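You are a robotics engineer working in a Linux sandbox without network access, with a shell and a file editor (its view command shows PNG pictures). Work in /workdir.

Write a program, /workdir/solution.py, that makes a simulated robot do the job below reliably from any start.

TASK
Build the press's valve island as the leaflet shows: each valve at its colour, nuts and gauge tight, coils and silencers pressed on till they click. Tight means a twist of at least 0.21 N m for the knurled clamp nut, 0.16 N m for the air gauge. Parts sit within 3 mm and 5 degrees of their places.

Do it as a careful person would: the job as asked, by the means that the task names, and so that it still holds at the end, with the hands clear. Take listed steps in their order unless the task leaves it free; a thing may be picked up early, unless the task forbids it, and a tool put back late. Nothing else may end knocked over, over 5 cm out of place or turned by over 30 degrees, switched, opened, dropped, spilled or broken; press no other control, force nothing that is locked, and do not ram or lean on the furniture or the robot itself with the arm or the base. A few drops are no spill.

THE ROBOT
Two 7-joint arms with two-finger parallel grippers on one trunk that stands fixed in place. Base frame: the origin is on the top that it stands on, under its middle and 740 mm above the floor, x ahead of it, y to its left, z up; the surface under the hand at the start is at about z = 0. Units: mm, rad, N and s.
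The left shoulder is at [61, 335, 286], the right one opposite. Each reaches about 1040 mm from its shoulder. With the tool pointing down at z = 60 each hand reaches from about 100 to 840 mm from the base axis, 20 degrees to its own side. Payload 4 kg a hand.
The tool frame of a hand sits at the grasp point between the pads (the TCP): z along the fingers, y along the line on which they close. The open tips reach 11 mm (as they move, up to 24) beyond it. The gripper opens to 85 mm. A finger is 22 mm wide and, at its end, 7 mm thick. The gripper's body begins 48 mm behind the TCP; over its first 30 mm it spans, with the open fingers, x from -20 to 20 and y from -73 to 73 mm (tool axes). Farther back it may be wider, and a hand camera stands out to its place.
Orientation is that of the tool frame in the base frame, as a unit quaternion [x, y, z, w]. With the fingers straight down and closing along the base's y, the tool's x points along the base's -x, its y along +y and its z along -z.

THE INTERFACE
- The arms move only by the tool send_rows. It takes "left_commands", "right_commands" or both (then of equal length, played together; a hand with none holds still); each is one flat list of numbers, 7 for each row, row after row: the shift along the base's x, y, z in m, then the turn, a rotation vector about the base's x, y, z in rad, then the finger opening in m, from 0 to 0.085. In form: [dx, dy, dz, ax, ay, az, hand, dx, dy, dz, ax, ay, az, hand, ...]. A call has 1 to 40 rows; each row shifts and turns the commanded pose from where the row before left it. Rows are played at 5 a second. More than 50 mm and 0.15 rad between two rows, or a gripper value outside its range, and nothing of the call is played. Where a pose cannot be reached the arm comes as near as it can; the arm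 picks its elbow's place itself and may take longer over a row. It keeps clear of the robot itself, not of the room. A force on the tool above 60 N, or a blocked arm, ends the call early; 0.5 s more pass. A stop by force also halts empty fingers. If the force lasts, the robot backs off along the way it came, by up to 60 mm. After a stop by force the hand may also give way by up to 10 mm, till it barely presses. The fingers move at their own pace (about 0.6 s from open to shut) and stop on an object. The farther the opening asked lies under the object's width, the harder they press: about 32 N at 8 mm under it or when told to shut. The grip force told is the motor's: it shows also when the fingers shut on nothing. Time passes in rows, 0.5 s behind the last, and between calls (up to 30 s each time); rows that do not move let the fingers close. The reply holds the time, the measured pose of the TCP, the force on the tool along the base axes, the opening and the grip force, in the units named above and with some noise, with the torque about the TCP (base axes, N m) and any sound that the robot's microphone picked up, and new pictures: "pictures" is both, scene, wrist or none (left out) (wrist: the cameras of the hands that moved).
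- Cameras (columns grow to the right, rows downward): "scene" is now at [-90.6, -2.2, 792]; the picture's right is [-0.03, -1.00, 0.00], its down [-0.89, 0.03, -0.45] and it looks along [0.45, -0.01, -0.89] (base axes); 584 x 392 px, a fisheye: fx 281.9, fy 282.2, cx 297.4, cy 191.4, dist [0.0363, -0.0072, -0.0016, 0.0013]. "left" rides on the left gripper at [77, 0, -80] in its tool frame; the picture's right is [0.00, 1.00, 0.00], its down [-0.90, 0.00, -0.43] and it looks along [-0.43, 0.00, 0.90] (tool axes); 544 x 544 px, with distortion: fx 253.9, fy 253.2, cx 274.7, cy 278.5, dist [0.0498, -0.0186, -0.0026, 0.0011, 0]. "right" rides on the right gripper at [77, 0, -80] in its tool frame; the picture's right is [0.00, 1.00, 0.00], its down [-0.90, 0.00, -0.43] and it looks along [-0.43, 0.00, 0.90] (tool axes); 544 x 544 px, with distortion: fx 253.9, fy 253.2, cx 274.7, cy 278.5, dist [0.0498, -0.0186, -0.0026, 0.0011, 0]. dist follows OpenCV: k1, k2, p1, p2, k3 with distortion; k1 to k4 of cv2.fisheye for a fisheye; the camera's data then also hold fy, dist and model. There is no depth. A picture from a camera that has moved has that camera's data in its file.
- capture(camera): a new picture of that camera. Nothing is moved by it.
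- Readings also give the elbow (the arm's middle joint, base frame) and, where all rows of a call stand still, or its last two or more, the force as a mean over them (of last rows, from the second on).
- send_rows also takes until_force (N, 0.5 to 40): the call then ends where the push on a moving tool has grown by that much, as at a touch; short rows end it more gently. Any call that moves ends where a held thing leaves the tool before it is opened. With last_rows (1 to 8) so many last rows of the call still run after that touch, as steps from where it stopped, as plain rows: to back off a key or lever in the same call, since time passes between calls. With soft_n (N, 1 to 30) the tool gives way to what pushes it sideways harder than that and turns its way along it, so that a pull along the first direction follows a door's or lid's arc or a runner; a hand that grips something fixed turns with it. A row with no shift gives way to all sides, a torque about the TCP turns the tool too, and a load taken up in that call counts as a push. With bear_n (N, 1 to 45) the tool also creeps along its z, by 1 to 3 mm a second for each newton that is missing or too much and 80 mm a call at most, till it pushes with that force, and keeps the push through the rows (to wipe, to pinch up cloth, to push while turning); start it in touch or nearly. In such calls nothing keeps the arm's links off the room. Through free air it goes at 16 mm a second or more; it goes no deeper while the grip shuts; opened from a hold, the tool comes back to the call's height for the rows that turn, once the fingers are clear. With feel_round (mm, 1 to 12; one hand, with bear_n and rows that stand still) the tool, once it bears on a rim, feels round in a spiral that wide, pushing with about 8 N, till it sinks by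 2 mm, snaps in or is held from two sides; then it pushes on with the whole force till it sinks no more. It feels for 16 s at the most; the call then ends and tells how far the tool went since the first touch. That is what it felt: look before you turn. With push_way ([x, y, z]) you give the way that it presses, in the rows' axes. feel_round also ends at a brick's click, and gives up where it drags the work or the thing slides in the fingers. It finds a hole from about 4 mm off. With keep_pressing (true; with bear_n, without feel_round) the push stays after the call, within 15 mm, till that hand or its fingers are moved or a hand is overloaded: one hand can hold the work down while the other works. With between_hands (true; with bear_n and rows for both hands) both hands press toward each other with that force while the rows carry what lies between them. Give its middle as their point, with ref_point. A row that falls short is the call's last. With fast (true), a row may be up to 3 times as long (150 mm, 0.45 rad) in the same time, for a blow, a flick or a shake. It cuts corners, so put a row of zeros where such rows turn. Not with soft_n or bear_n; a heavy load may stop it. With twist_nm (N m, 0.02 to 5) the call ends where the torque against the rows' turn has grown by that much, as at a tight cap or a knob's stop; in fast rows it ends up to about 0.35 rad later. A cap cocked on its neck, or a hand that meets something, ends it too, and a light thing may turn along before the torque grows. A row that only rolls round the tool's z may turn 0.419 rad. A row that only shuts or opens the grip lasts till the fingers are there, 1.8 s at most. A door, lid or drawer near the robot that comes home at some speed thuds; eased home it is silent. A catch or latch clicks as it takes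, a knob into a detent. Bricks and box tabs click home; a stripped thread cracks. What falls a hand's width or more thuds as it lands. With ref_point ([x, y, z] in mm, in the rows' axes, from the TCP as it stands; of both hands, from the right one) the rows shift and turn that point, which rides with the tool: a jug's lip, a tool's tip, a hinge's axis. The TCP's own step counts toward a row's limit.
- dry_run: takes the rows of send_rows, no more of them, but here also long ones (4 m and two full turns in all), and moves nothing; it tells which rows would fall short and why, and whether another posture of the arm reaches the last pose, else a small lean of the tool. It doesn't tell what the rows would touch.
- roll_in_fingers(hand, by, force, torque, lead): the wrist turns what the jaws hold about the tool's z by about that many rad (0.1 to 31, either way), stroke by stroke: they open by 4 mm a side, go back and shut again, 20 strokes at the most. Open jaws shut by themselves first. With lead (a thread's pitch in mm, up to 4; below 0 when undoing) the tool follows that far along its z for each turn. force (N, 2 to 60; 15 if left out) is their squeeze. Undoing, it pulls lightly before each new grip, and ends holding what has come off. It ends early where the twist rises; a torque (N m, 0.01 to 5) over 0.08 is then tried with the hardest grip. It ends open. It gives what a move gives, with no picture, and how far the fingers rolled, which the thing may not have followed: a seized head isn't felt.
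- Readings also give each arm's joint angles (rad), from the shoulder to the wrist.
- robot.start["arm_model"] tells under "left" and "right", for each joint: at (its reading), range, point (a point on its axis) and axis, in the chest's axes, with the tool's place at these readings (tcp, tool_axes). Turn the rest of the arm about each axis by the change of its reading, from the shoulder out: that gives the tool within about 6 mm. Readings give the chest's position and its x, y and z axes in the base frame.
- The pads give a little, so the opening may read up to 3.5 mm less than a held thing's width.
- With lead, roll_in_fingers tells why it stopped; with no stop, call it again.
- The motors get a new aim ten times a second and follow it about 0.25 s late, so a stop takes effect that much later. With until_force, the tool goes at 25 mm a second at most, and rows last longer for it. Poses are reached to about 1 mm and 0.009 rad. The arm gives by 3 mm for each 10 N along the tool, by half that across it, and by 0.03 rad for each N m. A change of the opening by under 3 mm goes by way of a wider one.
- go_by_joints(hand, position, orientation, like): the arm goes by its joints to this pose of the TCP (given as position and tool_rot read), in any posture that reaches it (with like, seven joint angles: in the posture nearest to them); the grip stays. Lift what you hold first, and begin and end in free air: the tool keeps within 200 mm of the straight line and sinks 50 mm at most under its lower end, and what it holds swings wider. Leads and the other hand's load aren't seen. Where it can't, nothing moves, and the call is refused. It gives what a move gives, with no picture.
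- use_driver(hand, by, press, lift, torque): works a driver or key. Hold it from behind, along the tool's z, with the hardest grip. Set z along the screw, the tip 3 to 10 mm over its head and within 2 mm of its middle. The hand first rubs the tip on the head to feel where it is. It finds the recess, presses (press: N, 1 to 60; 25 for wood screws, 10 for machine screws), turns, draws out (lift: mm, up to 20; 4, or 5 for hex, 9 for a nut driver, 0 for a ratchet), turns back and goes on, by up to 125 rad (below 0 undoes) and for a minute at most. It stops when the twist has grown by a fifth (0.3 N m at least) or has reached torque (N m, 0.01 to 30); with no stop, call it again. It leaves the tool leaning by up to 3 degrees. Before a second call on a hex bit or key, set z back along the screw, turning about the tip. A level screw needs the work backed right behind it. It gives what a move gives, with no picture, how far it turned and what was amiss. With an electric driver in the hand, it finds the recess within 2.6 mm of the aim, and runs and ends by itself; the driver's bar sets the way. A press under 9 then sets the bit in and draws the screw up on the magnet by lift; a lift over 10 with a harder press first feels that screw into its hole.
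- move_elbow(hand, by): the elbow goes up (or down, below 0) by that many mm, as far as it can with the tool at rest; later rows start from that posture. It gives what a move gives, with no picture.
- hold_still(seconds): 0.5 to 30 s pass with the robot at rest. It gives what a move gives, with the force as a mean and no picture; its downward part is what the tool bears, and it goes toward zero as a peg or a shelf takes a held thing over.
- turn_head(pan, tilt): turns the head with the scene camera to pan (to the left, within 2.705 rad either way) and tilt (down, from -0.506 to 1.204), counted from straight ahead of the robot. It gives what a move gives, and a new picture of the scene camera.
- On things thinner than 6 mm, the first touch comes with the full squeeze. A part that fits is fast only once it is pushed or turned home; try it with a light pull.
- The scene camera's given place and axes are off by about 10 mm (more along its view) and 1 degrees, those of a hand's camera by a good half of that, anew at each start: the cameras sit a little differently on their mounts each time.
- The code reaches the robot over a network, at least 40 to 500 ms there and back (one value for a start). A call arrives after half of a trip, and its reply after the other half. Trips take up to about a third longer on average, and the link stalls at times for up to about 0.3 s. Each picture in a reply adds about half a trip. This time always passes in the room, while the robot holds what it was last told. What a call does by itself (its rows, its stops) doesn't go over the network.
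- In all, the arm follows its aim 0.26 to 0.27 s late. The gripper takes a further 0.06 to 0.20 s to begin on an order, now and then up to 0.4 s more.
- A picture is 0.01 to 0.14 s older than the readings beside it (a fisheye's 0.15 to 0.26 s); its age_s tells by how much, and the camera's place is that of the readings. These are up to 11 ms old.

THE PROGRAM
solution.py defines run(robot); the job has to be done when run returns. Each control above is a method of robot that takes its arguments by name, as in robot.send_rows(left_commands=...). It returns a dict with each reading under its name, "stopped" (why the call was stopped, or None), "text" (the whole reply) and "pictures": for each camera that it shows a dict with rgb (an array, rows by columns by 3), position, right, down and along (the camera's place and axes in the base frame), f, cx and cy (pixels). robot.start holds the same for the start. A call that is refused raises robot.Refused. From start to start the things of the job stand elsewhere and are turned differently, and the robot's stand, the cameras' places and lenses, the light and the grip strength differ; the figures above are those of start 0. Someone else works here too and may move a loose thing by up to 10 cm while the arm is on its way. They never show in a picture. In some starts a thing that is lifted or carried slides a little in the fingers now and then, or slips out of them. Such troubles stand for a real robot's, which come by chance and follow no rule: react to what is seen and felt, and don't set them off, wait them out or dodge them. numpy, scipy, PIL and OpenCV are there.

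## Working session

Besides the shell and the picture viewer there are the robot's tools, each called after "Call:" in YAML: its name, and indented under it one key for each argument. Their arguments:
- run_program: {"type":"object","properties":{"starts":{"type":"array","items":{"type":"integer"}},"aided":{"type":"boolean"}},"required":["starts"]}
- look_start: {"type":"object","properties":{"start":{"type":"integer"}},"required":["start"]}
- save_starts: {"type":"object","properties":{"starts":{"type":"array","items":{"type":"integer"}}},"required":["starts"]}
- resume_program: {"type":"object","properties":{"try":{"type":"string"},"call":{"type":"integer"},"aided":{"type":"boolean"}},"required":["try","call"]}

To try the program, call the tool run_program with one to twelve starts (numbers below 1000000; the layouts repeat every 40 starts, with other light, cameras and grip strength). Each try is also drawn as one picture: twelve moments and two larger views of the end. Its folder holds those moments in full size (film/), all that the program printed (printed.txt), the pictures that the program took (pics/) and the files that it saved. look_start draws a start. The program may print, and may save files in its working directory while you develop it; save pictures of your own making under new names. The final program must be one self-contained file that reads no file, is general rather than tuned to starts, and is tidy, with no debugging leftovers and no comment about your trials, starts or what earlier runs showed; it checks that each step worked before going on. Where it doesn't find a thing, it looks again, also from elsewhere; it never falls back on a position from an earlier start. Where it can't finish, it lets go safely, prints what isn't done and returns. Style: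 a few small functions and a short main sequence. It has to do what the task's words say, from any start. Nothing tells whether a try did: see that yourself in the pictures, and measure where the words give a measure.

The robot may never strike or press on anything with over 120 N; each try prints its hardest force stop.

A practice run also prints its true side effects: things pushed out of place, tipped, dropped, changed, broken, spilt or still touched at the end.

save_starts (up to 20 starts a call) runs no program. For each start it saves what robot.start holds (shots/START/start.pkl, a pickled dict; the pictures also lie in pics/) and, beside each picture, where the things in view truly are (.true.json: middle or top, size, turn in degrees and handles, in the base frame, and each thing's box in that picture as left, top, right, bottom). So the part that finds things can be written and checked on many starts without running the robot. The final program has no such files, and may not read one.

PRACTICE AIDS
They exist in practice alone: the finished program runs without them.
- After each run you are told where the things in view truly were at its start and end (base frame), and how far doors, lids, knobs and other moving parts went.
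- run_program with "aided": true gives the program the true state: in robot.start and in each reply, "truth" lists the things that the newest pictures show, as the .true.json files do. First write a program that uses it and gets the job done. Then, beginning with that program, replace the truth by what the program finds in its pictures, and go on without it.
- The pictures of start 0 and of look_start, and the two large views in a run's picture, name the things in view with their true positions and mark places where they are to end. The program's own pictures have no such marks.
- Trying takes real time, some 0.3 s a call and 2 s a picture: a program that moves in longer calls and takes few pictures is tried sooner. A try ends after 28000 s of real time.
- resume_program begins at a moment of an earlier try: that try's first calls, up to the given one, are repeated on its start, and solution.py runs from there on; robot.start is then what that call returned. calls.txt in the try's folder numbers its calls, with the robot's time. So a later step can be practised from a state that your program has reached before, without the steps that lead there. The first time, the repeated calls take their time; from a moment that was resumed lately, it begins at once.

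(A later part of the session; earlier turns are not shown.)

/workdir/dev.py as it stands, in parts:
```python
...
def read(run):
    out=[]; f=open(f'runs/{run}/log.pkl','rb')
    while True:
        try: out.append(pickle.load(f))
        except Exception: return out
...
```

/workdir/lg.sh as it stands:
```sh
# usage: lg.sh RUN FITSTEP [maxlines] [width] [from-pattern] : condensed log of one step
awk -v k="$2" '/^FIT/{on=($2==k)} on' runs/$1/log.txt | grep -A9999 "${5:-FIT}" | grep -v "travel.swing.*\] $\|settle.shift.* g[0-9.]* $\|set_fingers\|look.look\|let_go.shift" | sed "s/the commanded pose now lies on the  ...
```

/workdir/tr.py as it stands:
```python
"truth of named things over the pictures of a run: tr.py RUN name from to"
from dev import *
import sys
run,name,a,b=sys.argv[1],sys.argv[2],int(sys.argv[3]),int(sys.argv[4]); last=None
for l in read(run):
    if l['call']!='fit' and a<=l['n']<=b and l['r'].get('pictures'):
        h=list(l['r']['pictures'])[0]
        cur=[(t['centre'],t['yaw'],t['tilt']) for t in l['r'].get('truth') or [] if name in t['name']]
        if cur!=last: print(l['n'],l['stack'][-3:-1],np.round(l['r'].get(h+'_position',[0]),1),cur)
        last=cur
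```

```bash
cd /workdir; for r in 9 17; do echo == $r; grep -n -m1 -B22 "does not get there" runs/016_start$r/log.txt | cut -c1-230; done; python3 - <<'E'
from dev import *
for run in ('016_start9','016_start17'):
  n=0
  for l in read(run):
    t=l['r'].get('text','')
    if 'other arm' in t and n<2: n+=1; print(run,l['n'],[x for x in t.split('\n') if 'other arm' in x or 'elbow' in x or 'joint' in x])
E
```

```text
== 9
326-   #239 852s l travel.swing n0  (209.5 -133.8 216.5 y-90 t-0) F[0, 0, 0] g65.9 q[1.3, 0.5, -0.0, 1.5, 0.0, 1.1, 0.3] 
327-   #240 855s l travel.swing n0  (462.3 145.5 264.9 y-67 t-0) F[1, 1, -1] g65.9 q[0.4, 0.4, -0.0, 1.6, 0.0, 1.2, 0.7] 
328-   #241 858s l travel.swing n0  (422.7 481.7 306.3 y-43 t-0) F[0, 0, 0] g65.9 q[-0.4, 0.2, 0.0, 1.6, 0.0, 1.3, 1.1] 
329-   #242 861s l travel.swing n0  (175.5 650.5 340.2 y-19 t-0) F[0, -1, 0] g65.9 q[-1.1, 0.1, 0.1, 1.7, -0.0, 1.4, 1.6] 
330-   #243 865s r travel.swing n0  (450.1 -463.8 313.7 y10 t-3) F[0, 0, 0] g66.4 q[-0.4, 0.3, -0.0, 1.5, -0.1, 1.3, 0.6] 
331-   #244 869s r travel.swing n0  (471.3 -79.6 275.8 y-0 t-7) F[0, 0, 0] g66.4 q[0.4, 0.4, -0.0, 1.4, -0.1, 1.3, -0.5] 
332-   #245 873s r travel.swing n0  (143.7 207.6 226.1 y-11 t-11) F[0, 0, 0] g66.4 q[1.3, 0.6, -0.0, 1.3, -0.2, 1.3, -1.5] 
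333-   #246 875s r travel.swing n0  (139.5 279.0 147.6 y-14 t-15) F[0, 0, 0] g66.4 q[1.3, 0.9, -0.0, 1.1, -0.3, 1.2, -1.5] 
334-   #247 876s r look.look n2  (139.3 278.7 147.7 y-14 t-15) F[1, 0, 0] g66.4  PIC
335- seen greenV 135,279 t0 q0.94
336- plan green valve (135.7 279.6 0.0 y166 t0) q0.94 right w 56 (138.0 279.0 35.4 y-14 t-15)
337-   #248 878s r settle.shift n1  (139.4 278.7 147.6 y-14 t-15) F[0, -1, 1] g66.4 
338-   #249 884s r settle.shift n23 until=5 (137.3 277.6 35.0 y-14 t-15) F[0, 0, 0] g66.4 
339-   #250 885s r look.look n2  (137.6 277.4 35.3 y-14 t-15) F[0, 0, 0] g66.4  PIC
340- exam pick (137.4 279.1 0.0 y166 t0) q0.92 moved [1.7, -0.4, 0.0]
341-   #251 886s r settle.shift n1 until=5 (139.5 279.1 35.2 y-14 t-15) F[0, 0, 0] g66.4 
342-   #252 888s r grip.set_fingers n3  (139.4 279.0 36.5 y-14 t-15) F[-1, 0, 0] g55.7 
343-   #253 890s r settle.shift n5  (138.6 280.8 134.9 y-14 t-15) F[0, 0, -1] g55.7 ['right hand out of reach, approached as far as the arm can: row 5 (row 5: the arm would meet the other arm; sho']
344-   #254 891s r settle.shift n1  (138.5 280.8 134.6 y-14 t-15) F[0, 0, -1] g55.7 ['right hand out of reach, approached as far as the arm can: row 1 (row 1: the arm would meet the other arm; sho']
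345-   #255 892s r settle.shift n1  (138.6 280.8 134.7 y-14 t-15) F[0, 0, 0] g55.7 ['right hand out of reach, approached as far as the arm can: row 1 (row 1: the arm would meet the other arm; sho']
346-   #256 893s r settle.shift n1  (138.5 280.8 134.6 y-14 t-15) F[0, -1, -2] g55.7 ['right hand out of reach, approached as far as the arm can: row 1 (row 1: the arm would meet the other arm; sho']
347-   #257 894s r settle.shift n1  (139.0 281.2 136.2 y-14 t-15) F[0, 0, 0] g55.7 ['right hand out of reach, approached as far as the arm can: row 1 (row 1: the arm would meet the other arm; sho']
348:TROUBLE Blocked the hand does not get there
== 17
651-   #481 1720s l look.look n2  (289.5 30.1 110.9 y90 t-0) F[-1, 0, 0] g21.7  PIC
652- held (289.6 29.6 73.7 y105 t0) q0.57 in hand [-0.5, -0.0, 21.2]
653-   #482 1722s l open.set_fingers n3  (289.5 30.1 110.9 y90 t-0) F[0, 0, 0] g31.9 
654-   #483 1723s l settle.shift n2  (289.8 30.4 149.7 y90 t-0) F[0, 0, -1] g31.9 
655-   #484 1724s l look.look n2  (289.9 30.1 149.2 y90 t-0) F[1, 0, 0] g31.9  PIC
656- onseat [0.0, -0.0, 1.2]
657-FIT 15 coil call 484 t 1724
658- plan coil (113.6 -260.3 0.0 y0 t0) q0.99 left w 22 (115.4 -257.2 38.8 y60 t-15)
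659-   #485 1728s l travel.swing n0  (114.7 -257.5 151.4 y60 t-15) F[0, 0, 0] g31.9 q[1.4, 0.7, 0.0, 1.5, -0.2, 0.8, -2.3] 
660-   #486 1729s l look.look n2  (115.3 -257.3 152.1 y60 t-15) F[-1, 0, 0] g31.9  PIC
661- seen coil 112,-260 t0 q1.00
662- plan coil (113.0 -260.1 0.0 y0 t0) q1.00 left w 22 (114.8 -257.0 38.8 y60 t-15)
663-   #487 1737s l settle.shift n23 until=5 (115.7 -257.7 38.5 y60 t-15) F[0, 0, 0] g31.9 
664-   #488 1738s l look.look n2  (116.0 -257.9 38.5 y60 t-15) F[0, 0, 0] g31.9  PIC
665- exam pick (110.8 -262.8 0.0 y0 t0) q0.64 moved [-2.1, -2.6, 0.0]
666-   #489 1740s l settle.shift n1 until=5 (112.1 -260.2 39.3 y60 t-15) F[0, 0, -1] g31.9 
667-   #490 1741s l grip.set_fingers n3  (112.0 -260.3 39.5 y60 t-15) F[0, -1, 1] g22.0 
668-   #491 1743s l settle.shift n5  (110.8 -259.2 123.4 y60 t-15) F[0, 0, 0] g22.0 ['left hand out of reach, approached as far as the arm can: row 4 (row 4: the arm would meet the other arm; shor']
669-   #492 1744s l settle.shift n2  (111.0 -258.9 123.6 y60 t-15) F[-1, 0, 0] g22.0 ['left hand out of reach, approached as far as the arm can: row 1 (row 1: the arm would meet the other arm; shor']
670-   #493 1744s l settle.shift n2  (111.0 -258.9 123.5 y60 t-15) F[0, 0, 0] g22.0 ['left hand out of reach, approached as far as the arm can: row 1 (row 1: the arm would meet the other arm; shor']
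671-   #494 1745s l settle.shift n2  (111.0 -258.9 123.5 y60 t-15) F[0, 0, -1] g22.0 ['left hand out of reach, approached as far as the arm can: row 1 (row 1: the arm would meet the other arm; shor']
672-   #495 1746s l settle.shift n2  (111.0 -258.9 123.5 y60 t-15) F[-1, 1, 0] g22.0 ['left hand out of reach, approached as far as the arm can: row 1 (row 1: the arm would meet the other arm; shor']
673:TROUBLE Blocked the hand does not get there
016_start9 253 ['left_joint angles: [-1.141, 0.072, 0.093, 1.677, -0.007, 1.393, 1.576]', 'left_elbow: [68.1, 363.0, 706.1]', 'right_joint angles: [1.304, 0.873, -0.014, 1.098, -0.272, 1.189, -1.457]', 'right_elbow: [149.8, -19.1, 554.1]', 'right hand out of reach, approached as far as the arm can: row 5 (row 5: the arm would meet the other arm; short by 24.0 mm and 0.0 rad)', "right joints allow a turn about the tool's z of: [1.047, -0.524]"]
016_start9 254 ['left_joint angles: [-1.141, 0.072, 0.093, 1.677, -0.007, 1.393, 1.576]', 'left_elbow: [68.1, 363.0, 706.1]', 'right_joint angles: [1.304, 0.874, -0.014, 1.098, -0.272, 1.189, -1.456]', 'right_elbow: [149.8, -19.1, 554.1]', 'right hand out of reach, approached as far as the arm can: row 1 (row 1: the arm would meet the other arm; short by 24.0 mm and 0.0 rad)', "right joints allow a turn about the tool's z of: [1.047, -0.524]"]
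016_start17 491 ['left_joint angles: [1.41, 0.705, 0.024, 1.492, -0.269, 0.763, -2.262]', 'left_elbow: [109.8, 60.5, 606.9]', 'left hand out of reach, approached as far as the arm can: row 4 (row 4: the arm would meet the other arm; short by 15.0 mm and 0.0 rad)', 'right_joint angles: [-1.091, 0.07, 0.148, 1.681, -0.012, 1.391, 1.58]', 'right_elbow: [69.3, -361.2, 706.2]', "left joints allow a turn about the tool's z of: [0.0, 0.0]"]
016_start17 492 ['left_joint angles: [1.41, 0.703, 0.024, 1.492, -0.269, 0.763, -2.262]', 'left_elbow: [110.4, 61.5, 608.9]', 'left hand out of reach, approached as far as the arm can: row 1 (row 1: the arm would meet the other arm; short by 21.0 mm and 0.0 rad)', 'right_joint angles: [-1.091, 0.07, 0.148, 1.681, -0.012, 1.391, 1.58]', 'right_elbow: [69.3, -361.2, 706.2]', "left joints allow a turn about the tool's z of: [0.0, 0.0]"]
```

```bash
cd /workdir; sh lg.sh 016_start11 0 50 200; python3 tr.py 016_start11 gauge 30 140; python3 rv.py 016_start11 4 $(awk '/^FIT 0/{on=1} on' runs/016_start11/log.txt | grep PIC | grep -o "#[0-9]*" | tr -d '#' | head -8)
```

```text
FIT 0 air gauge call 51 t 193
 plan air gauge (323.2 -324.3 19.7 y180 t90) q0.67 left w 40 (290.1 -318.6 40.5 y8 t-33)
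 seen silencer 354,-268 t0 q0.79; gauge 304,-324 t89 q0.95; nut 472,-310 t0 q0.99; coil 280,-193 t0 q1.00; coil 275,-245 t0 q1.00; silencer 365,-169 t0 q0.91
 plan air gauge (322.6 -324.3 19.7 y-180 t90) q0.95 left w 40 (289.6 -319.3 38.6 y9 t-33)
 exam pick (323.2 -324.4 19.7 y-179 t90) q0.88 moved [0.5, -0.6, -0.0]
   #64 236s l settle.shift n5  (290.3 -318.4 164.1 y10 t-33) F[0, 0, -1] g30.0 ): the held thing left the tool
TROUBLE Slipped it slipped out of the fingers
 seen 
 seen silencer 353,-270 t0 q0.74; coil 129,-270 t0 q1.00; nut 484,-135 t0 q0.90; coil 157,-336 t0 q1.00; coil 280,-194 t0 q0.99; nut 472,-311 t0 q1.00; coil 274,-246 t0 q0.96; silencer 365,-171 t0 q0.
 seen silencer 354,-270 t0 q0.80; coil 281,-195 t0 q1.00; coil 276,-246 t0 q1.00; coil 130,-271 t0 q0.95; coil 158,-336 t0 q0.95; gauge 300,-332 t0 q0.57
 plan air gauge (300.9 -333.0 0.0 y0 t0) q0.57 right w 40 (304.0 -333.0 46.2 y-0 t-15)
 seen silencer 354,-269 t0 q0.77; coil 280,-194 t0 q1.00; coil 274,-245 t0 q1.00; silencer 366,-170 t0 q0.61
 plan air gauge (300.9 -333.0 0.0 y0 t0) q0.29 right w 40 (304.0 -333.0 46.2 y0 t-15)
 seen silencer 354,-269 t0 q0.75; coil 158,-335 t0 q1.00; coil 275,-245 t0 q1.00; nut 472,-311 t0 q0.98
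TROUBLE Failed there is none within reach
 seen silencer 354,-269 t0 q0.75; coil 129,-270 t0 q0.99; coil 157,-335 t0 q1.00; coil 275,-246 t0 q1.00; nut 472,-311 t0 q0.96
 seen silencer 353,-270 t0 q0.72; coil 129,-270 t0 q1.00; nut 484,-135 t0 q0.98; coil 157,-335 t0 q1.00; coil 280,-194 t0 q1.00; nut 473,-311 t0 q1.00; coil 275,-246 t0 q0.97; silencer 365,-171 t0 q0.
 seen 
 seen silencer 354,-270 t0 q0.81; silencer 365,-171 t0 q0.97; coil 281,-195 t0 q0.97; coil 129,-271 t0 q0.96; coil 275,-246 t0 q0.99; coil 158,-336 t0 q0.99; gauge 299,-333 t0 q0.64
 plan air gauge (299.4 -334.0 0.0 y0 t0) q0.64 right w 40 (302.5 -334.0 46.2 y0 t-15)
 seen silencer 354,-269 t0 q0.75; coil 280,-193 t0 q0.99; coil 274,-245 t0 q1.00; silencer 365,-170 t0 q0.66
 plan air gauge (299.4 -334.0 0.0 y0 t0) q0.32 right w 40 (302.5 -334.0 46.2 y0 t-15)
 seen silencer 354,-269 t0 q0.71; coil 158,-335 t0 q1.00; coil 275,-245 t0 q1.00; nut 472,-311 t0 q0.99
TROUBLE Failed there is none within reach
 seen silencer 354,-268 t0 q0.74; coil 129,-270 t0 q1.00; coil 275,-245 t0 q1.00; coil 158,-335 t0 q0.98; nut 472,-311 t0 q0.98
 seen silencer 353,-270 t0 q0.76; nut 484,-136 t0 q0.99; coil 129,-270 t0 q0.99; coil 157,-336 t0 q1.00; coil 280,-194 t0 q1.00; nut 472,-311 t0 q1.00; coil 274,-246 t0 q0.97; silencer 365,-171 t0 q0.
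 seen 
 seen silencer 354,-270 t0 q0.84; silencer 365,-171 t0 q0.96; coil 281,-195 t0 q0.97; coil 129,-271 t0 q1.00; coil 275,-246 t0 q0.99; coil 158,-336 t0 q0.96; gauge 299,-334 t0 q0.59
 plan air gauge (299.3 -334.4 0.0 y0 t0) q0.59 right w 40 (302.4 -334.4 46.2 y0 t-15)
 seen silencer 354,-269 t0 q0.77; coil 280,-193 t0 q1.00; coil 274,-245 t0 q1.00; silencer 365,-170 t0 q0.70; coil 306,-324 t89 q0.57
TROUBLE Failed there is none within reach
 seen silencer 353,-269 t0 q0.77; nut 471,-311 t0 q0.85; coil 280,-194 t0 q0.98; silencer 364,-171 t0 q0.88; coil 128,-270 t0 q0.98; coil 157,-336 t0 q0.97; coil 274,-246 t0 q0.94; silencer 298,-327 t
 seen silencer 353,-269 t0 q0.75; nut 484,-135 t0 q0.97; nut 472,-311 t0 q1.00; coil 156,-335 t0 q0.97; coil 128,-269 t0 q1.00; coil 280,-194 t0 q0.96; coil 274,-245 t0 q0.98; silencer 365,-170 t0 q0.
 seen coil 280,-195 t0 q1.00; coil 275,-246 t0 q1.00; coil 157,-336 t0 q0.96; coil 129,-271 t0 q0.98; silencer 295,-325 t0 q0.60
 seen nut 472,-311 t0 q1.00; coil 157,-333 t0 q1.00; silencer 293,-310 t89 q0.78; coil 312,-339 t89 q0.67; coil 322,-320 t89 q0.62
 seen coil 159,-334 t0 q0.98
 seen silencer 353,-270 t0 q0.62; coil 127,-271 t0 q0.98; nut 484,-136 t0 q0.97; nut 471,-311 t0 q0.99; coil 279,-195 t0 q0.99; coil 273,-247 t0 q1.00; coil 299,-325 t89 q0.79; coil 314,-338 t89 q0.63
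 seen silencer 353,-270 t0 q0.63; coil 129,-272 t0 q0.98; coil 275,-247 t0 q0.94; coil 280,-196 t0 q0.94; silencer 364,-171 t0 q0.86; silencer 304,-336 t89 q0.57
   REFUSED go_by_joints it found no way there; nothing moved
TROUBLE Blocked the robot refused: it found no way there; nothing moved
 seen nut 484,-134 t0 q0.94; coil 314,-339 t180 q0.78; nut 471,-310 t0 q0.75
 seen 
 seen 
   REFUSED go_by_joints it found no way there; nothing moved
TROUBLE Blocked the robot refused: it found no way there; nothing moved
 seen bar 466,119 t0 q0.97; plate 367,181 t0 q0.99; nut 470,-311 t0 q0.98; nut 482,-134 t0 q0.96; silencer 363,-169 t0 q0.62
 seen bar 465,119 t0 q0.95; plate 190,300 t0 q0.99; yellowV 497,269 t0 q0.97; redV 289,341 t0 q0.85; plate 366,179 t0 q1.00; nut 482,-135 t0 q0.95
 seen plate 265,408 t0 q1.00; redV 288,339 t0 q0.95; plate 190,300 t0 q0.99; plate 366,179 t0 q0.97
 seen plate 189,300 t0 q1.00
 seen bar 465,119 t0 q0.84; plate 366,180 t0 q1.00; plate 425,358 t0 q0.99; yellowV 498,270 t0 q1.00; blueV 511,440 t0 q0.82
30 ['read_labels', 'look'] [206.9  50.1 140.1] []
44 ['observe', 'look'] [388.6 -69.9 260.2] [([305.0, -324.0, 20.0], 91.0, 90)]
68 ['observe', 'look'] [ 272.3 -286.8  260.2] [([312.0, -333.0, 15.0], 50.0, 44)]
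139 ['observe', 'look'] [172.3 139.  259.7] []
56 [('white silencer', [355.0, -270.0, 28.0], -90.0, 0)]
61 [('air gauge', [305.0, -324.0, 20.0], 91.0, 90)]
68 [('white silencer', [355.0, -270.0, 28.0], -90.0, 0)]
73 [('white silencer', [355.0, -270.0, 28.0], -90.0, 0)]
75 [('black coil', [159.0, -336.0, 16.0], -7.0, 0)]
78 [('air gauge', [312.0, -333.0, 15.0], 50.0, 44)]
81 [('air gauge', [312.0, -333.0, 15.0], 50.0, 44)]
83 [('air gauge', [312.0, -333.0, 15.0], 50.0, 44)]
```

View /workdir/pics/m.png

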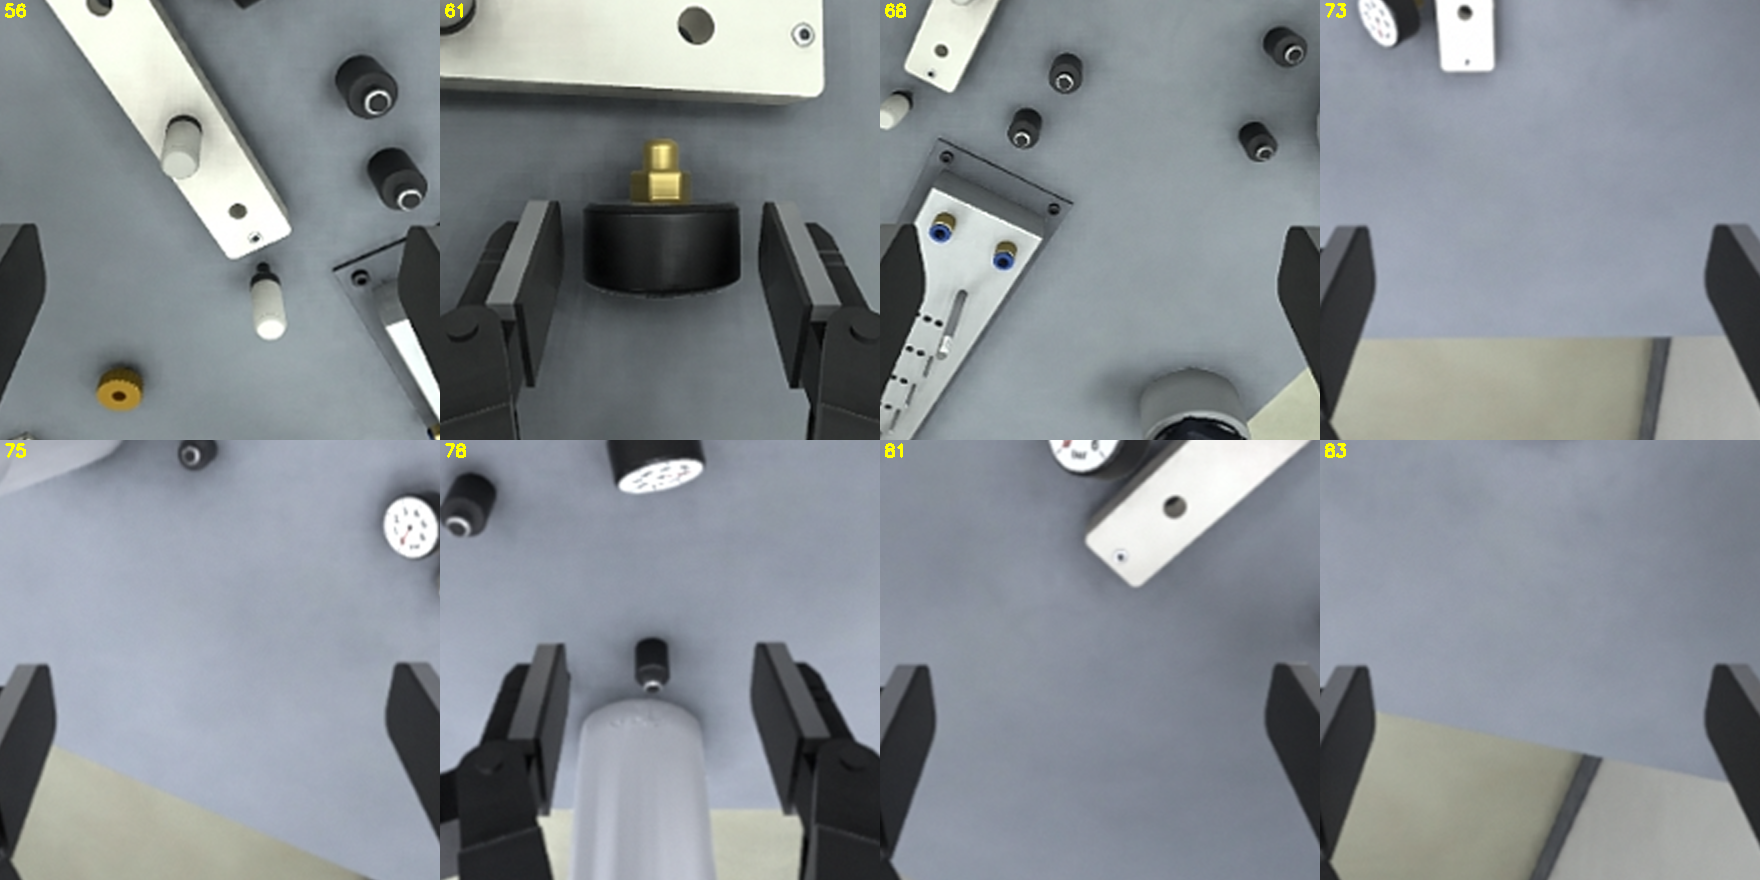

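```bash
cd /workdir; sh lg.sh 016_start8 0 36 260 | grep -v "^   #.*travel"; echo; sh lg.sh 016_start9 3 14 200;  echo; sh lg.sh 016_start17 0 22 200
```

```text
FIT 0 air gauge call 49 t 192
 plan air gauge (290.8 -354.7 0.0 y0 t0) q0.32 right w 40 (293.9 -354.7 46.2 y0 t-15)
 seen nut 368,-445 t0 q0.91; silencer 394,-316 t0 q0.72; coil 230,-485 t180 q0.61; silencer 248,-371 t0 q0.59
TROUBLE Failed there is none within reach
 seen nut 368,-446 t0 q0.95; coil 208,-566 t0 q0.95; coil 73,-246 t0 q1.00; coil 105,-471 t0 q0.97; coil 184,-426 t0 q0.94; silencer 393,-315 t0 q0.79; coil 213,-482 t89 q0.65; silencer 248,-371 t0 q0.90
 seen nut 452,-216 t0 q0.94; nut 368,-446 t0 q1.00; coil 208,-565 t0 q0.98; coil 105,-470 t0 q0.97; coil 184,-426 t0 q0.95; silencer 394,-316 t0 q0.79; silencer 248,-372 t0 q0.92; coil 219,-487 t89 q0.66
 seen nut 453,-215 t0 q1.00; coil 73,-246 t0 q0.97; coil 184,-427 t0 q0.97; nut 368,-446 t0 q0.98; coil 215,-483 t89 q0.67; silencer 248,-371 t0 q0.79; silencer 394,-315 t0 q0.76
 seen coil 185,-426 t0 q1.00; gauge 210,-493 t180 q0.92; coil 209,-566 t0 q0.95; coil 106,-471 t0 q0.95
 plan air gauge (210.1 -493.5 36.1 y180 t-0) q0.92 right w 40 (214.4 -500.9 27.2 y-60 t-45)
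 seen nut 368,-446 t0 q0.93; coil 185,-426 t0 q0.99; coil 106,-470 t0 q0.95; coil 209,-565 t0 q1.00; gauge 209,-492 t180 q0.95
 plan air gauge (209.7 -492.7 36.1 y180 t-0) q0.95 right w 40 (211.9 -500.9 27.2 y-75 t-45)
 exam pick (210.1 -491.5 36.1 y180 t-0) q0.66 moved [0.4, 1.2, 0.0]
TROUBLE Failed no hand can get there
 held (210.9 -492.1 161.2 y180 t-0) q0.80 in hand [1.0, -0.1, 12.9]
   #76 284s r set_down.shift n13 until=3 (402.7 -115.5 27.9 y-75 t-45) F[0, 0, 0] g40.1 
 seen plate 372,-26 t0 q1.00; gauge 403,-125 t89 q0.90; nut 452,-215 t0 q0.96
 plan air gauge (399.9 -107.7 19.7 y-77 t90) q0.90 right w 40 (412.6 -141.3 37.2 y89 t-47)
 seen plate 372,-26 t0 q0.99; nut 452,-215 t0 q0.88; gauge 403,-126 t89 q0.93
 plan air gauge (399.5 -108.6 19.7 y-76 t90) q0.93 right w 40 (412.7 -142.0 37.2 y90 t-47)
 exam pick (398.9 -108.3 19.7 y-77 t90) q0.71 moved [-0.9, 0.3, 0.0]
 held (225.0 54.5 125.1 y-135 t0) q0.77 in hand [-0.5, -0.1, 25.4]
   #95 346s r push_home.shift n10 until=4 (240.0 62.2 79.4 y30 t-45) F[1, 0, -1] g40.1 TOUCH
   #96 353s r insert.push_home n3 bear_=8 feel_=3 (240.8 63.5 74.9 y28 t-45) F[0, -1, 1] g39.7 ['the right : [0.3, -0.4, -0.6]']
 held (224.6 54.6 39.3 y-137 t1) q0.78 in hand [-0.5, -0.1, 25.4]
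 onseat [0.0, 0.5, 5.4]
TROUBLE Failed it does not sit right
   #110 439s r screw_home.screw n0 by=31 force=15 torqu=0.22 lead=1.0 (225.2 54.9 85.1 y-135 t-1) F[-1, 0, 0] g59.6 ['fingers rolled: 14.661', 'strokes: 6']
   #111 477s r screw_home.screw n0 by=31 force=15 torqu=0.22 lead=1.0 (225.3 54.6 85.5 y53 t-1) F[1, 0, 0] g58.7  torque asked for['fingers rolled: 3.805', 'strokes: 4']
 onseat [-0.3, 0.2, -0.0]

FIT 3 throttle plate call 116 t 467
 plan throttle plate (78.3 152.0 0.1 y69 t0) q1.00 right w 56 (79.2 154.2 24.5 y-111 t-15)
 seen plate 61,69 t0 q1.00; plate 78,152 t0 q1.00; greenV 136,278 t0 q0.94
 plan throttle plate (78.6 152.7 0.1 y69 t0) q1.00 right w 56 (79.4 155.0 24.5 y-111 t-15)
 exam pick (78.4 152.2 0.1 y69 t0) q1.00 moved [-0.2, -0.5, 0.0]
 held (224.6 -219.1 124.9 y90 t0) q0.94 in hand [-2.7, -0.1, 18.9]
   #136 540s r push_home.shift n19 until=4 (225.7 -217.0 58.7 y-90 t-15) F[0, -1, 0] g56.3 TOUCH
 held (225.6 -219.2 33.8 y90 t0) q0.95 in hand [-2.8, 0.0, 18.8]
 onseat [0.2, 0.1, 2.1]
TROUBLE Failed it does not sit right
   #150 581s l push_home.shift n3 until=4 (225.2 -219.9 56.5 y-90 t-0) F[0, -1, 0] g56.2 TOUCH
   #151 599s l fit.push_home n3 bear_=8 feel_=3 (225.9 -219.9 56.2 y-90 t-1) F[0, 1, 10] g56.2 ['the left : [0.3, 0.2, -0.5]']
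 held (225.5 -220.1 35.7 y-90 t1) q0.95 in hand [0.3, 0.1, 14.5]
 onseat [0.4, 0.0, 1.2]

FIT 0 air gauge call 51 t 196
 plan air gauge (176.1 -367.2 0.0 y0 t0) q0.92 left w 40 (178.8 -365.6 46.2 y30 t-15)
 seen coil 319,-419 t0 q1.00; gauge 175,-367 t0 q0.87; coil 112,-259 t0 q0.99
 plan air gauge (175.7 -367.2 0.0 y0 t0) q0.87 left w 40 (178.4 -365.6 46.2 y30 t-15)
 exam pick (174.7 -367.5 0.0 y0 t0) q0.87 moved [-1.0, -0.3, 0.0]
 held (274.6 204.6 124.7 y-30 t0) q0.79 in hand [3.5, -0.1, 28.1]
   #70 249s l push_home.shift n11 until=4 (278.9 205.0 85.8 y0 t-15) F[-1, -1, 0] g40.0 TOUCH
 held (274.7 205.2 39.6 y-30 t0) q0.75 in hand [3.5, -0.1, 28.2]
 onseat [-0.1, 0.2, 2.8]
TROUBLE Failed it does not sit right
   #81 332s l screw_home.screw n0 by=31 force=15 torqu=0.22 lead=1.0 (274.7 204.5 81.0 y75 t-0) F[-1, 0, 0] g59.6 ['fingers rolled: 17.279', 'strokes: 6']
   #82 357s l screw_home.screw n0 by=24.390116649559154 force=15 torqu=0.22 lead=1.0 (275.0 205.2 80.3 y171 t-0) F[0, 0, -1] g58.2  torque asked for['fingers rolled: 1.222', 'strokes: 3']
 onseat [0.0, 0.1, 0.6]
```

```bash
cd /workdir; grep -B40 "^FIT 0" runs/016_start8/log.txt | grep "seen\|PIC" | cut -c1-260; python3 tr.py 016_start8 gauge 30 75; cat sim2.py
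```

```text
   #20 81s l calibrate.look n2  (253.3 -84.0 253.9 y-150 t-0) F[0, 1, 0] g85.1  PIC
   #22 95s l calibrate.look n2  (137.3 -100.0 153.9 y75 t-0) F[0, 1, 0] g85.1  PIC
   #24 101s l calibrate.look n2  (128.2 -140.4 154.2 y0 t-0) F[0, 0, 1] g85.1  PIC
   #26 107s l calibrate.look n2  (91.8 -143.2 234.2 y-75 t-0) F[0, 1, 0] g85.1  PIC
   #28 116s l calibrate.look n2  (242.3 -120.6 153.8 y-180 t-0) F[0, -1, 0] g85.1  PIC
   #30 119s l look.look n2  (157.8 -100.9 140.4 y-180 t-0) F[0, 0, 0] g85.1  PIC
   #32 123s l look.look n2  (136.9 175.2 245.8 y151 t-15) F[-1, 0, 0] g85.1  PIC
 seen plate 108,187 t0 q1.00; plate 267,255 t0 q1.00; yellowV 233,164 t0 q1.00; greenV 160,364 t0 q0.90; blueV 367,156 t0 q0.78
   #34 136s l look.look n2  (406.9 277.4 260.5 y-150 t-0) F[-1, 0, -1] g85.1  PIC
 seen bar 354,439 t0 q0.97; greenV 161,364 t0 q0.89; plate 268,255 t0 q1.00; redV 405,91 t0 q0.95; blueV 359,155 t0 q0.95; plate 517,201 t0 q1.00
   #36 146s l look.look n2  (141.5 19.7 259.7 y-180 t-0) F[0, 0, 0] g85.1  PIC
 seen plate 108,186 t0 q0.99; plate 267,253 t0 q0.99; coil 73,-248 t0 q1.00; yellowV 234,162 t0 q1.00; plate 370,-27 t0 q1.00; blueV 369,158 t0 q0.82
   #38 154s l look.look n2  (411.5 19.1 259.6 y-180 t-0) F[0, 0, 0] g85.1  PIC
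 seen plate 269,254 t0 q0.99; plate 371,-27 t0 q1.00; blueV 360,154 t0 q0.95; plate 517,201 t0 q1.00; redV 406,91 t0 q0.95; nut 452,-216 t0 q0.97
   #40 161s l look.look n2  (141.4 -220.5 260.3 y-180 t-0) F[0, 0, 1] g85.1  PIC
 seen coil 185,-428 t0 q1.00; silencer 393,-316 t0 q0.97; coil 74,-247 t0 q1.00; coil 199,-489 t89 q0.63; silencer 247,-372 t0 q0.80; gauge 290,-354 t0 q0.65
   #43 170s l look.look n2  (400.0 -195.5 260.2 y-135 t-0) F[0, 0, 0] g85.1  PIC
 seen plate 372,-27 t0 q1.00; nut 453,-216 t0 q0.98; silencer 394,-315 t0 q0.91
   #47 184s r look.look n2  (73.3 -478.4 259.9 y30 t-0) F[1, 0, 0] g85.2  PIC
 seen coil 210,-565 t0 q0.97; coil 185,-426 t0 q1.00; coil 106,-470 t0 q0.96; coil 202,-498 t89 q0.61
   #49 192s r look.look n2  (356.5 -491.8 260.1 y60 t-0) F[0, 0, 1] g85.2  PIC
 seen nut 368,-446 t0 q1.00; gauge 209,-492 t180 q0.99; coil 106,-470 t0 q0.96; coil 184,-426 t0 q0.96; coil 208,-565 t0 q0.97; silencer 248,-372 t0 q0.86; silencer 394,-316 t0 q0.76
30 ['read_labels', 'look'] [ 157.8 -100.9  140.4] []
40 ['observe', 'look'] [ 141.4 -220.5  260.3] [([210.0, -492.0, 18.0], 158.0, 180)]
43 ['observe', 'look'] [ 400.  -195.5  260.2] []
47 ['observe', 'look'] [  73.3 -478.4  259.9] [([210.0, -492.0, 18.0], 158.0, 180)]
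72 ['follow_held', 'look'] [ 213.  -500.2  152.9] [([211.0, -493.0, 143.0], 158.0, 180)]
"relay planning for dropped parts: sim2.py starts"
from sim import *
import collections
rng=np.random.default_rng(1); stat=collections.defaultdict(list)
for s in eval(sys.argv[1]):
    b=layout(s)
    if b is None: continue
    done=set(); loose=list(b.loose)
    for seat in S.seats_on(b.manifold,[S.VALVES[c] for c in (S.BLUE,S.RED,S.GREEN,S.YELLOW)]):
        k=seat.kind; nm=k.name.split()[-1]; loose=[t for t in loose if t.kind is not k]
        if nm not in done:
          done.add(nm)
          for wi,way in enumerate(k.ways[:len(k.tilts)]):
            if wi==0: continue
            b.loose=list(loose); rel=b.relief()
            while True:
                p=np.array([rng.uniform(60,520),rng.uniform(-580,580),0])
                if rel.room(p[None])[0]>k.radius+8: break
            b.loose.append(S.Thing(k,S.pose(p,(0,0,rng.uniform(0,6.3)))@way)); out=[]; t0=time.time(); ok=False
            try:
              for i in range(5):
                t,a,w,T=S.choose_grasp(b,seat); b.arm=a; a.T=S.hovering(T,S.hand_skin(w)); a.width=w; a.held=S.Thing(k,S.inv(T)@t.T); b.loose.remove(t)
                out.append('t%d w%d l%.0f'%(np.degrees(k.tilt(t.T)),w,np.degrees(S.lean(T))))
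                try: g=b.easiest(seat.T@k.twins@S.inv(a.held.T),S.hand_skin(w),b.relief(),[a])[1]; out.append('SEAT l%.0f'%np.degrees(S.lean(g))); ok=True; break
                except S.Failed: g=S.choose_spot(b); out.append('>l%.0f at %d,%d;'%(np.degrees(S.lean(g)),*g[:2,3])); b.loose.append(S.Thing(k,k.rested(g@a.held.T if abs(k.tilt(g@a.held.T)-.785)>.1 else S.pose(g[:3,3],(0,0,1))))); a.T=S.hovering(g,S.hand_skin(w))
                a.held=None
            except S.Failed as e: out.append(str(e))
            b.arm.held=None; stat[nm,wi].append(i if ok else 'X')
            if not ok or i>(wi>1 and k.folds==24)+1 or len(sys.argv)>2: print(s,nm,p.round(),' '.join(out),'%.1fs'%(time.time()-t0),flush=True)
        if not seat.started: b.fitted.append(S.Thing(k,seat.T))
for k,v in stat.items(): print(k,v)
```

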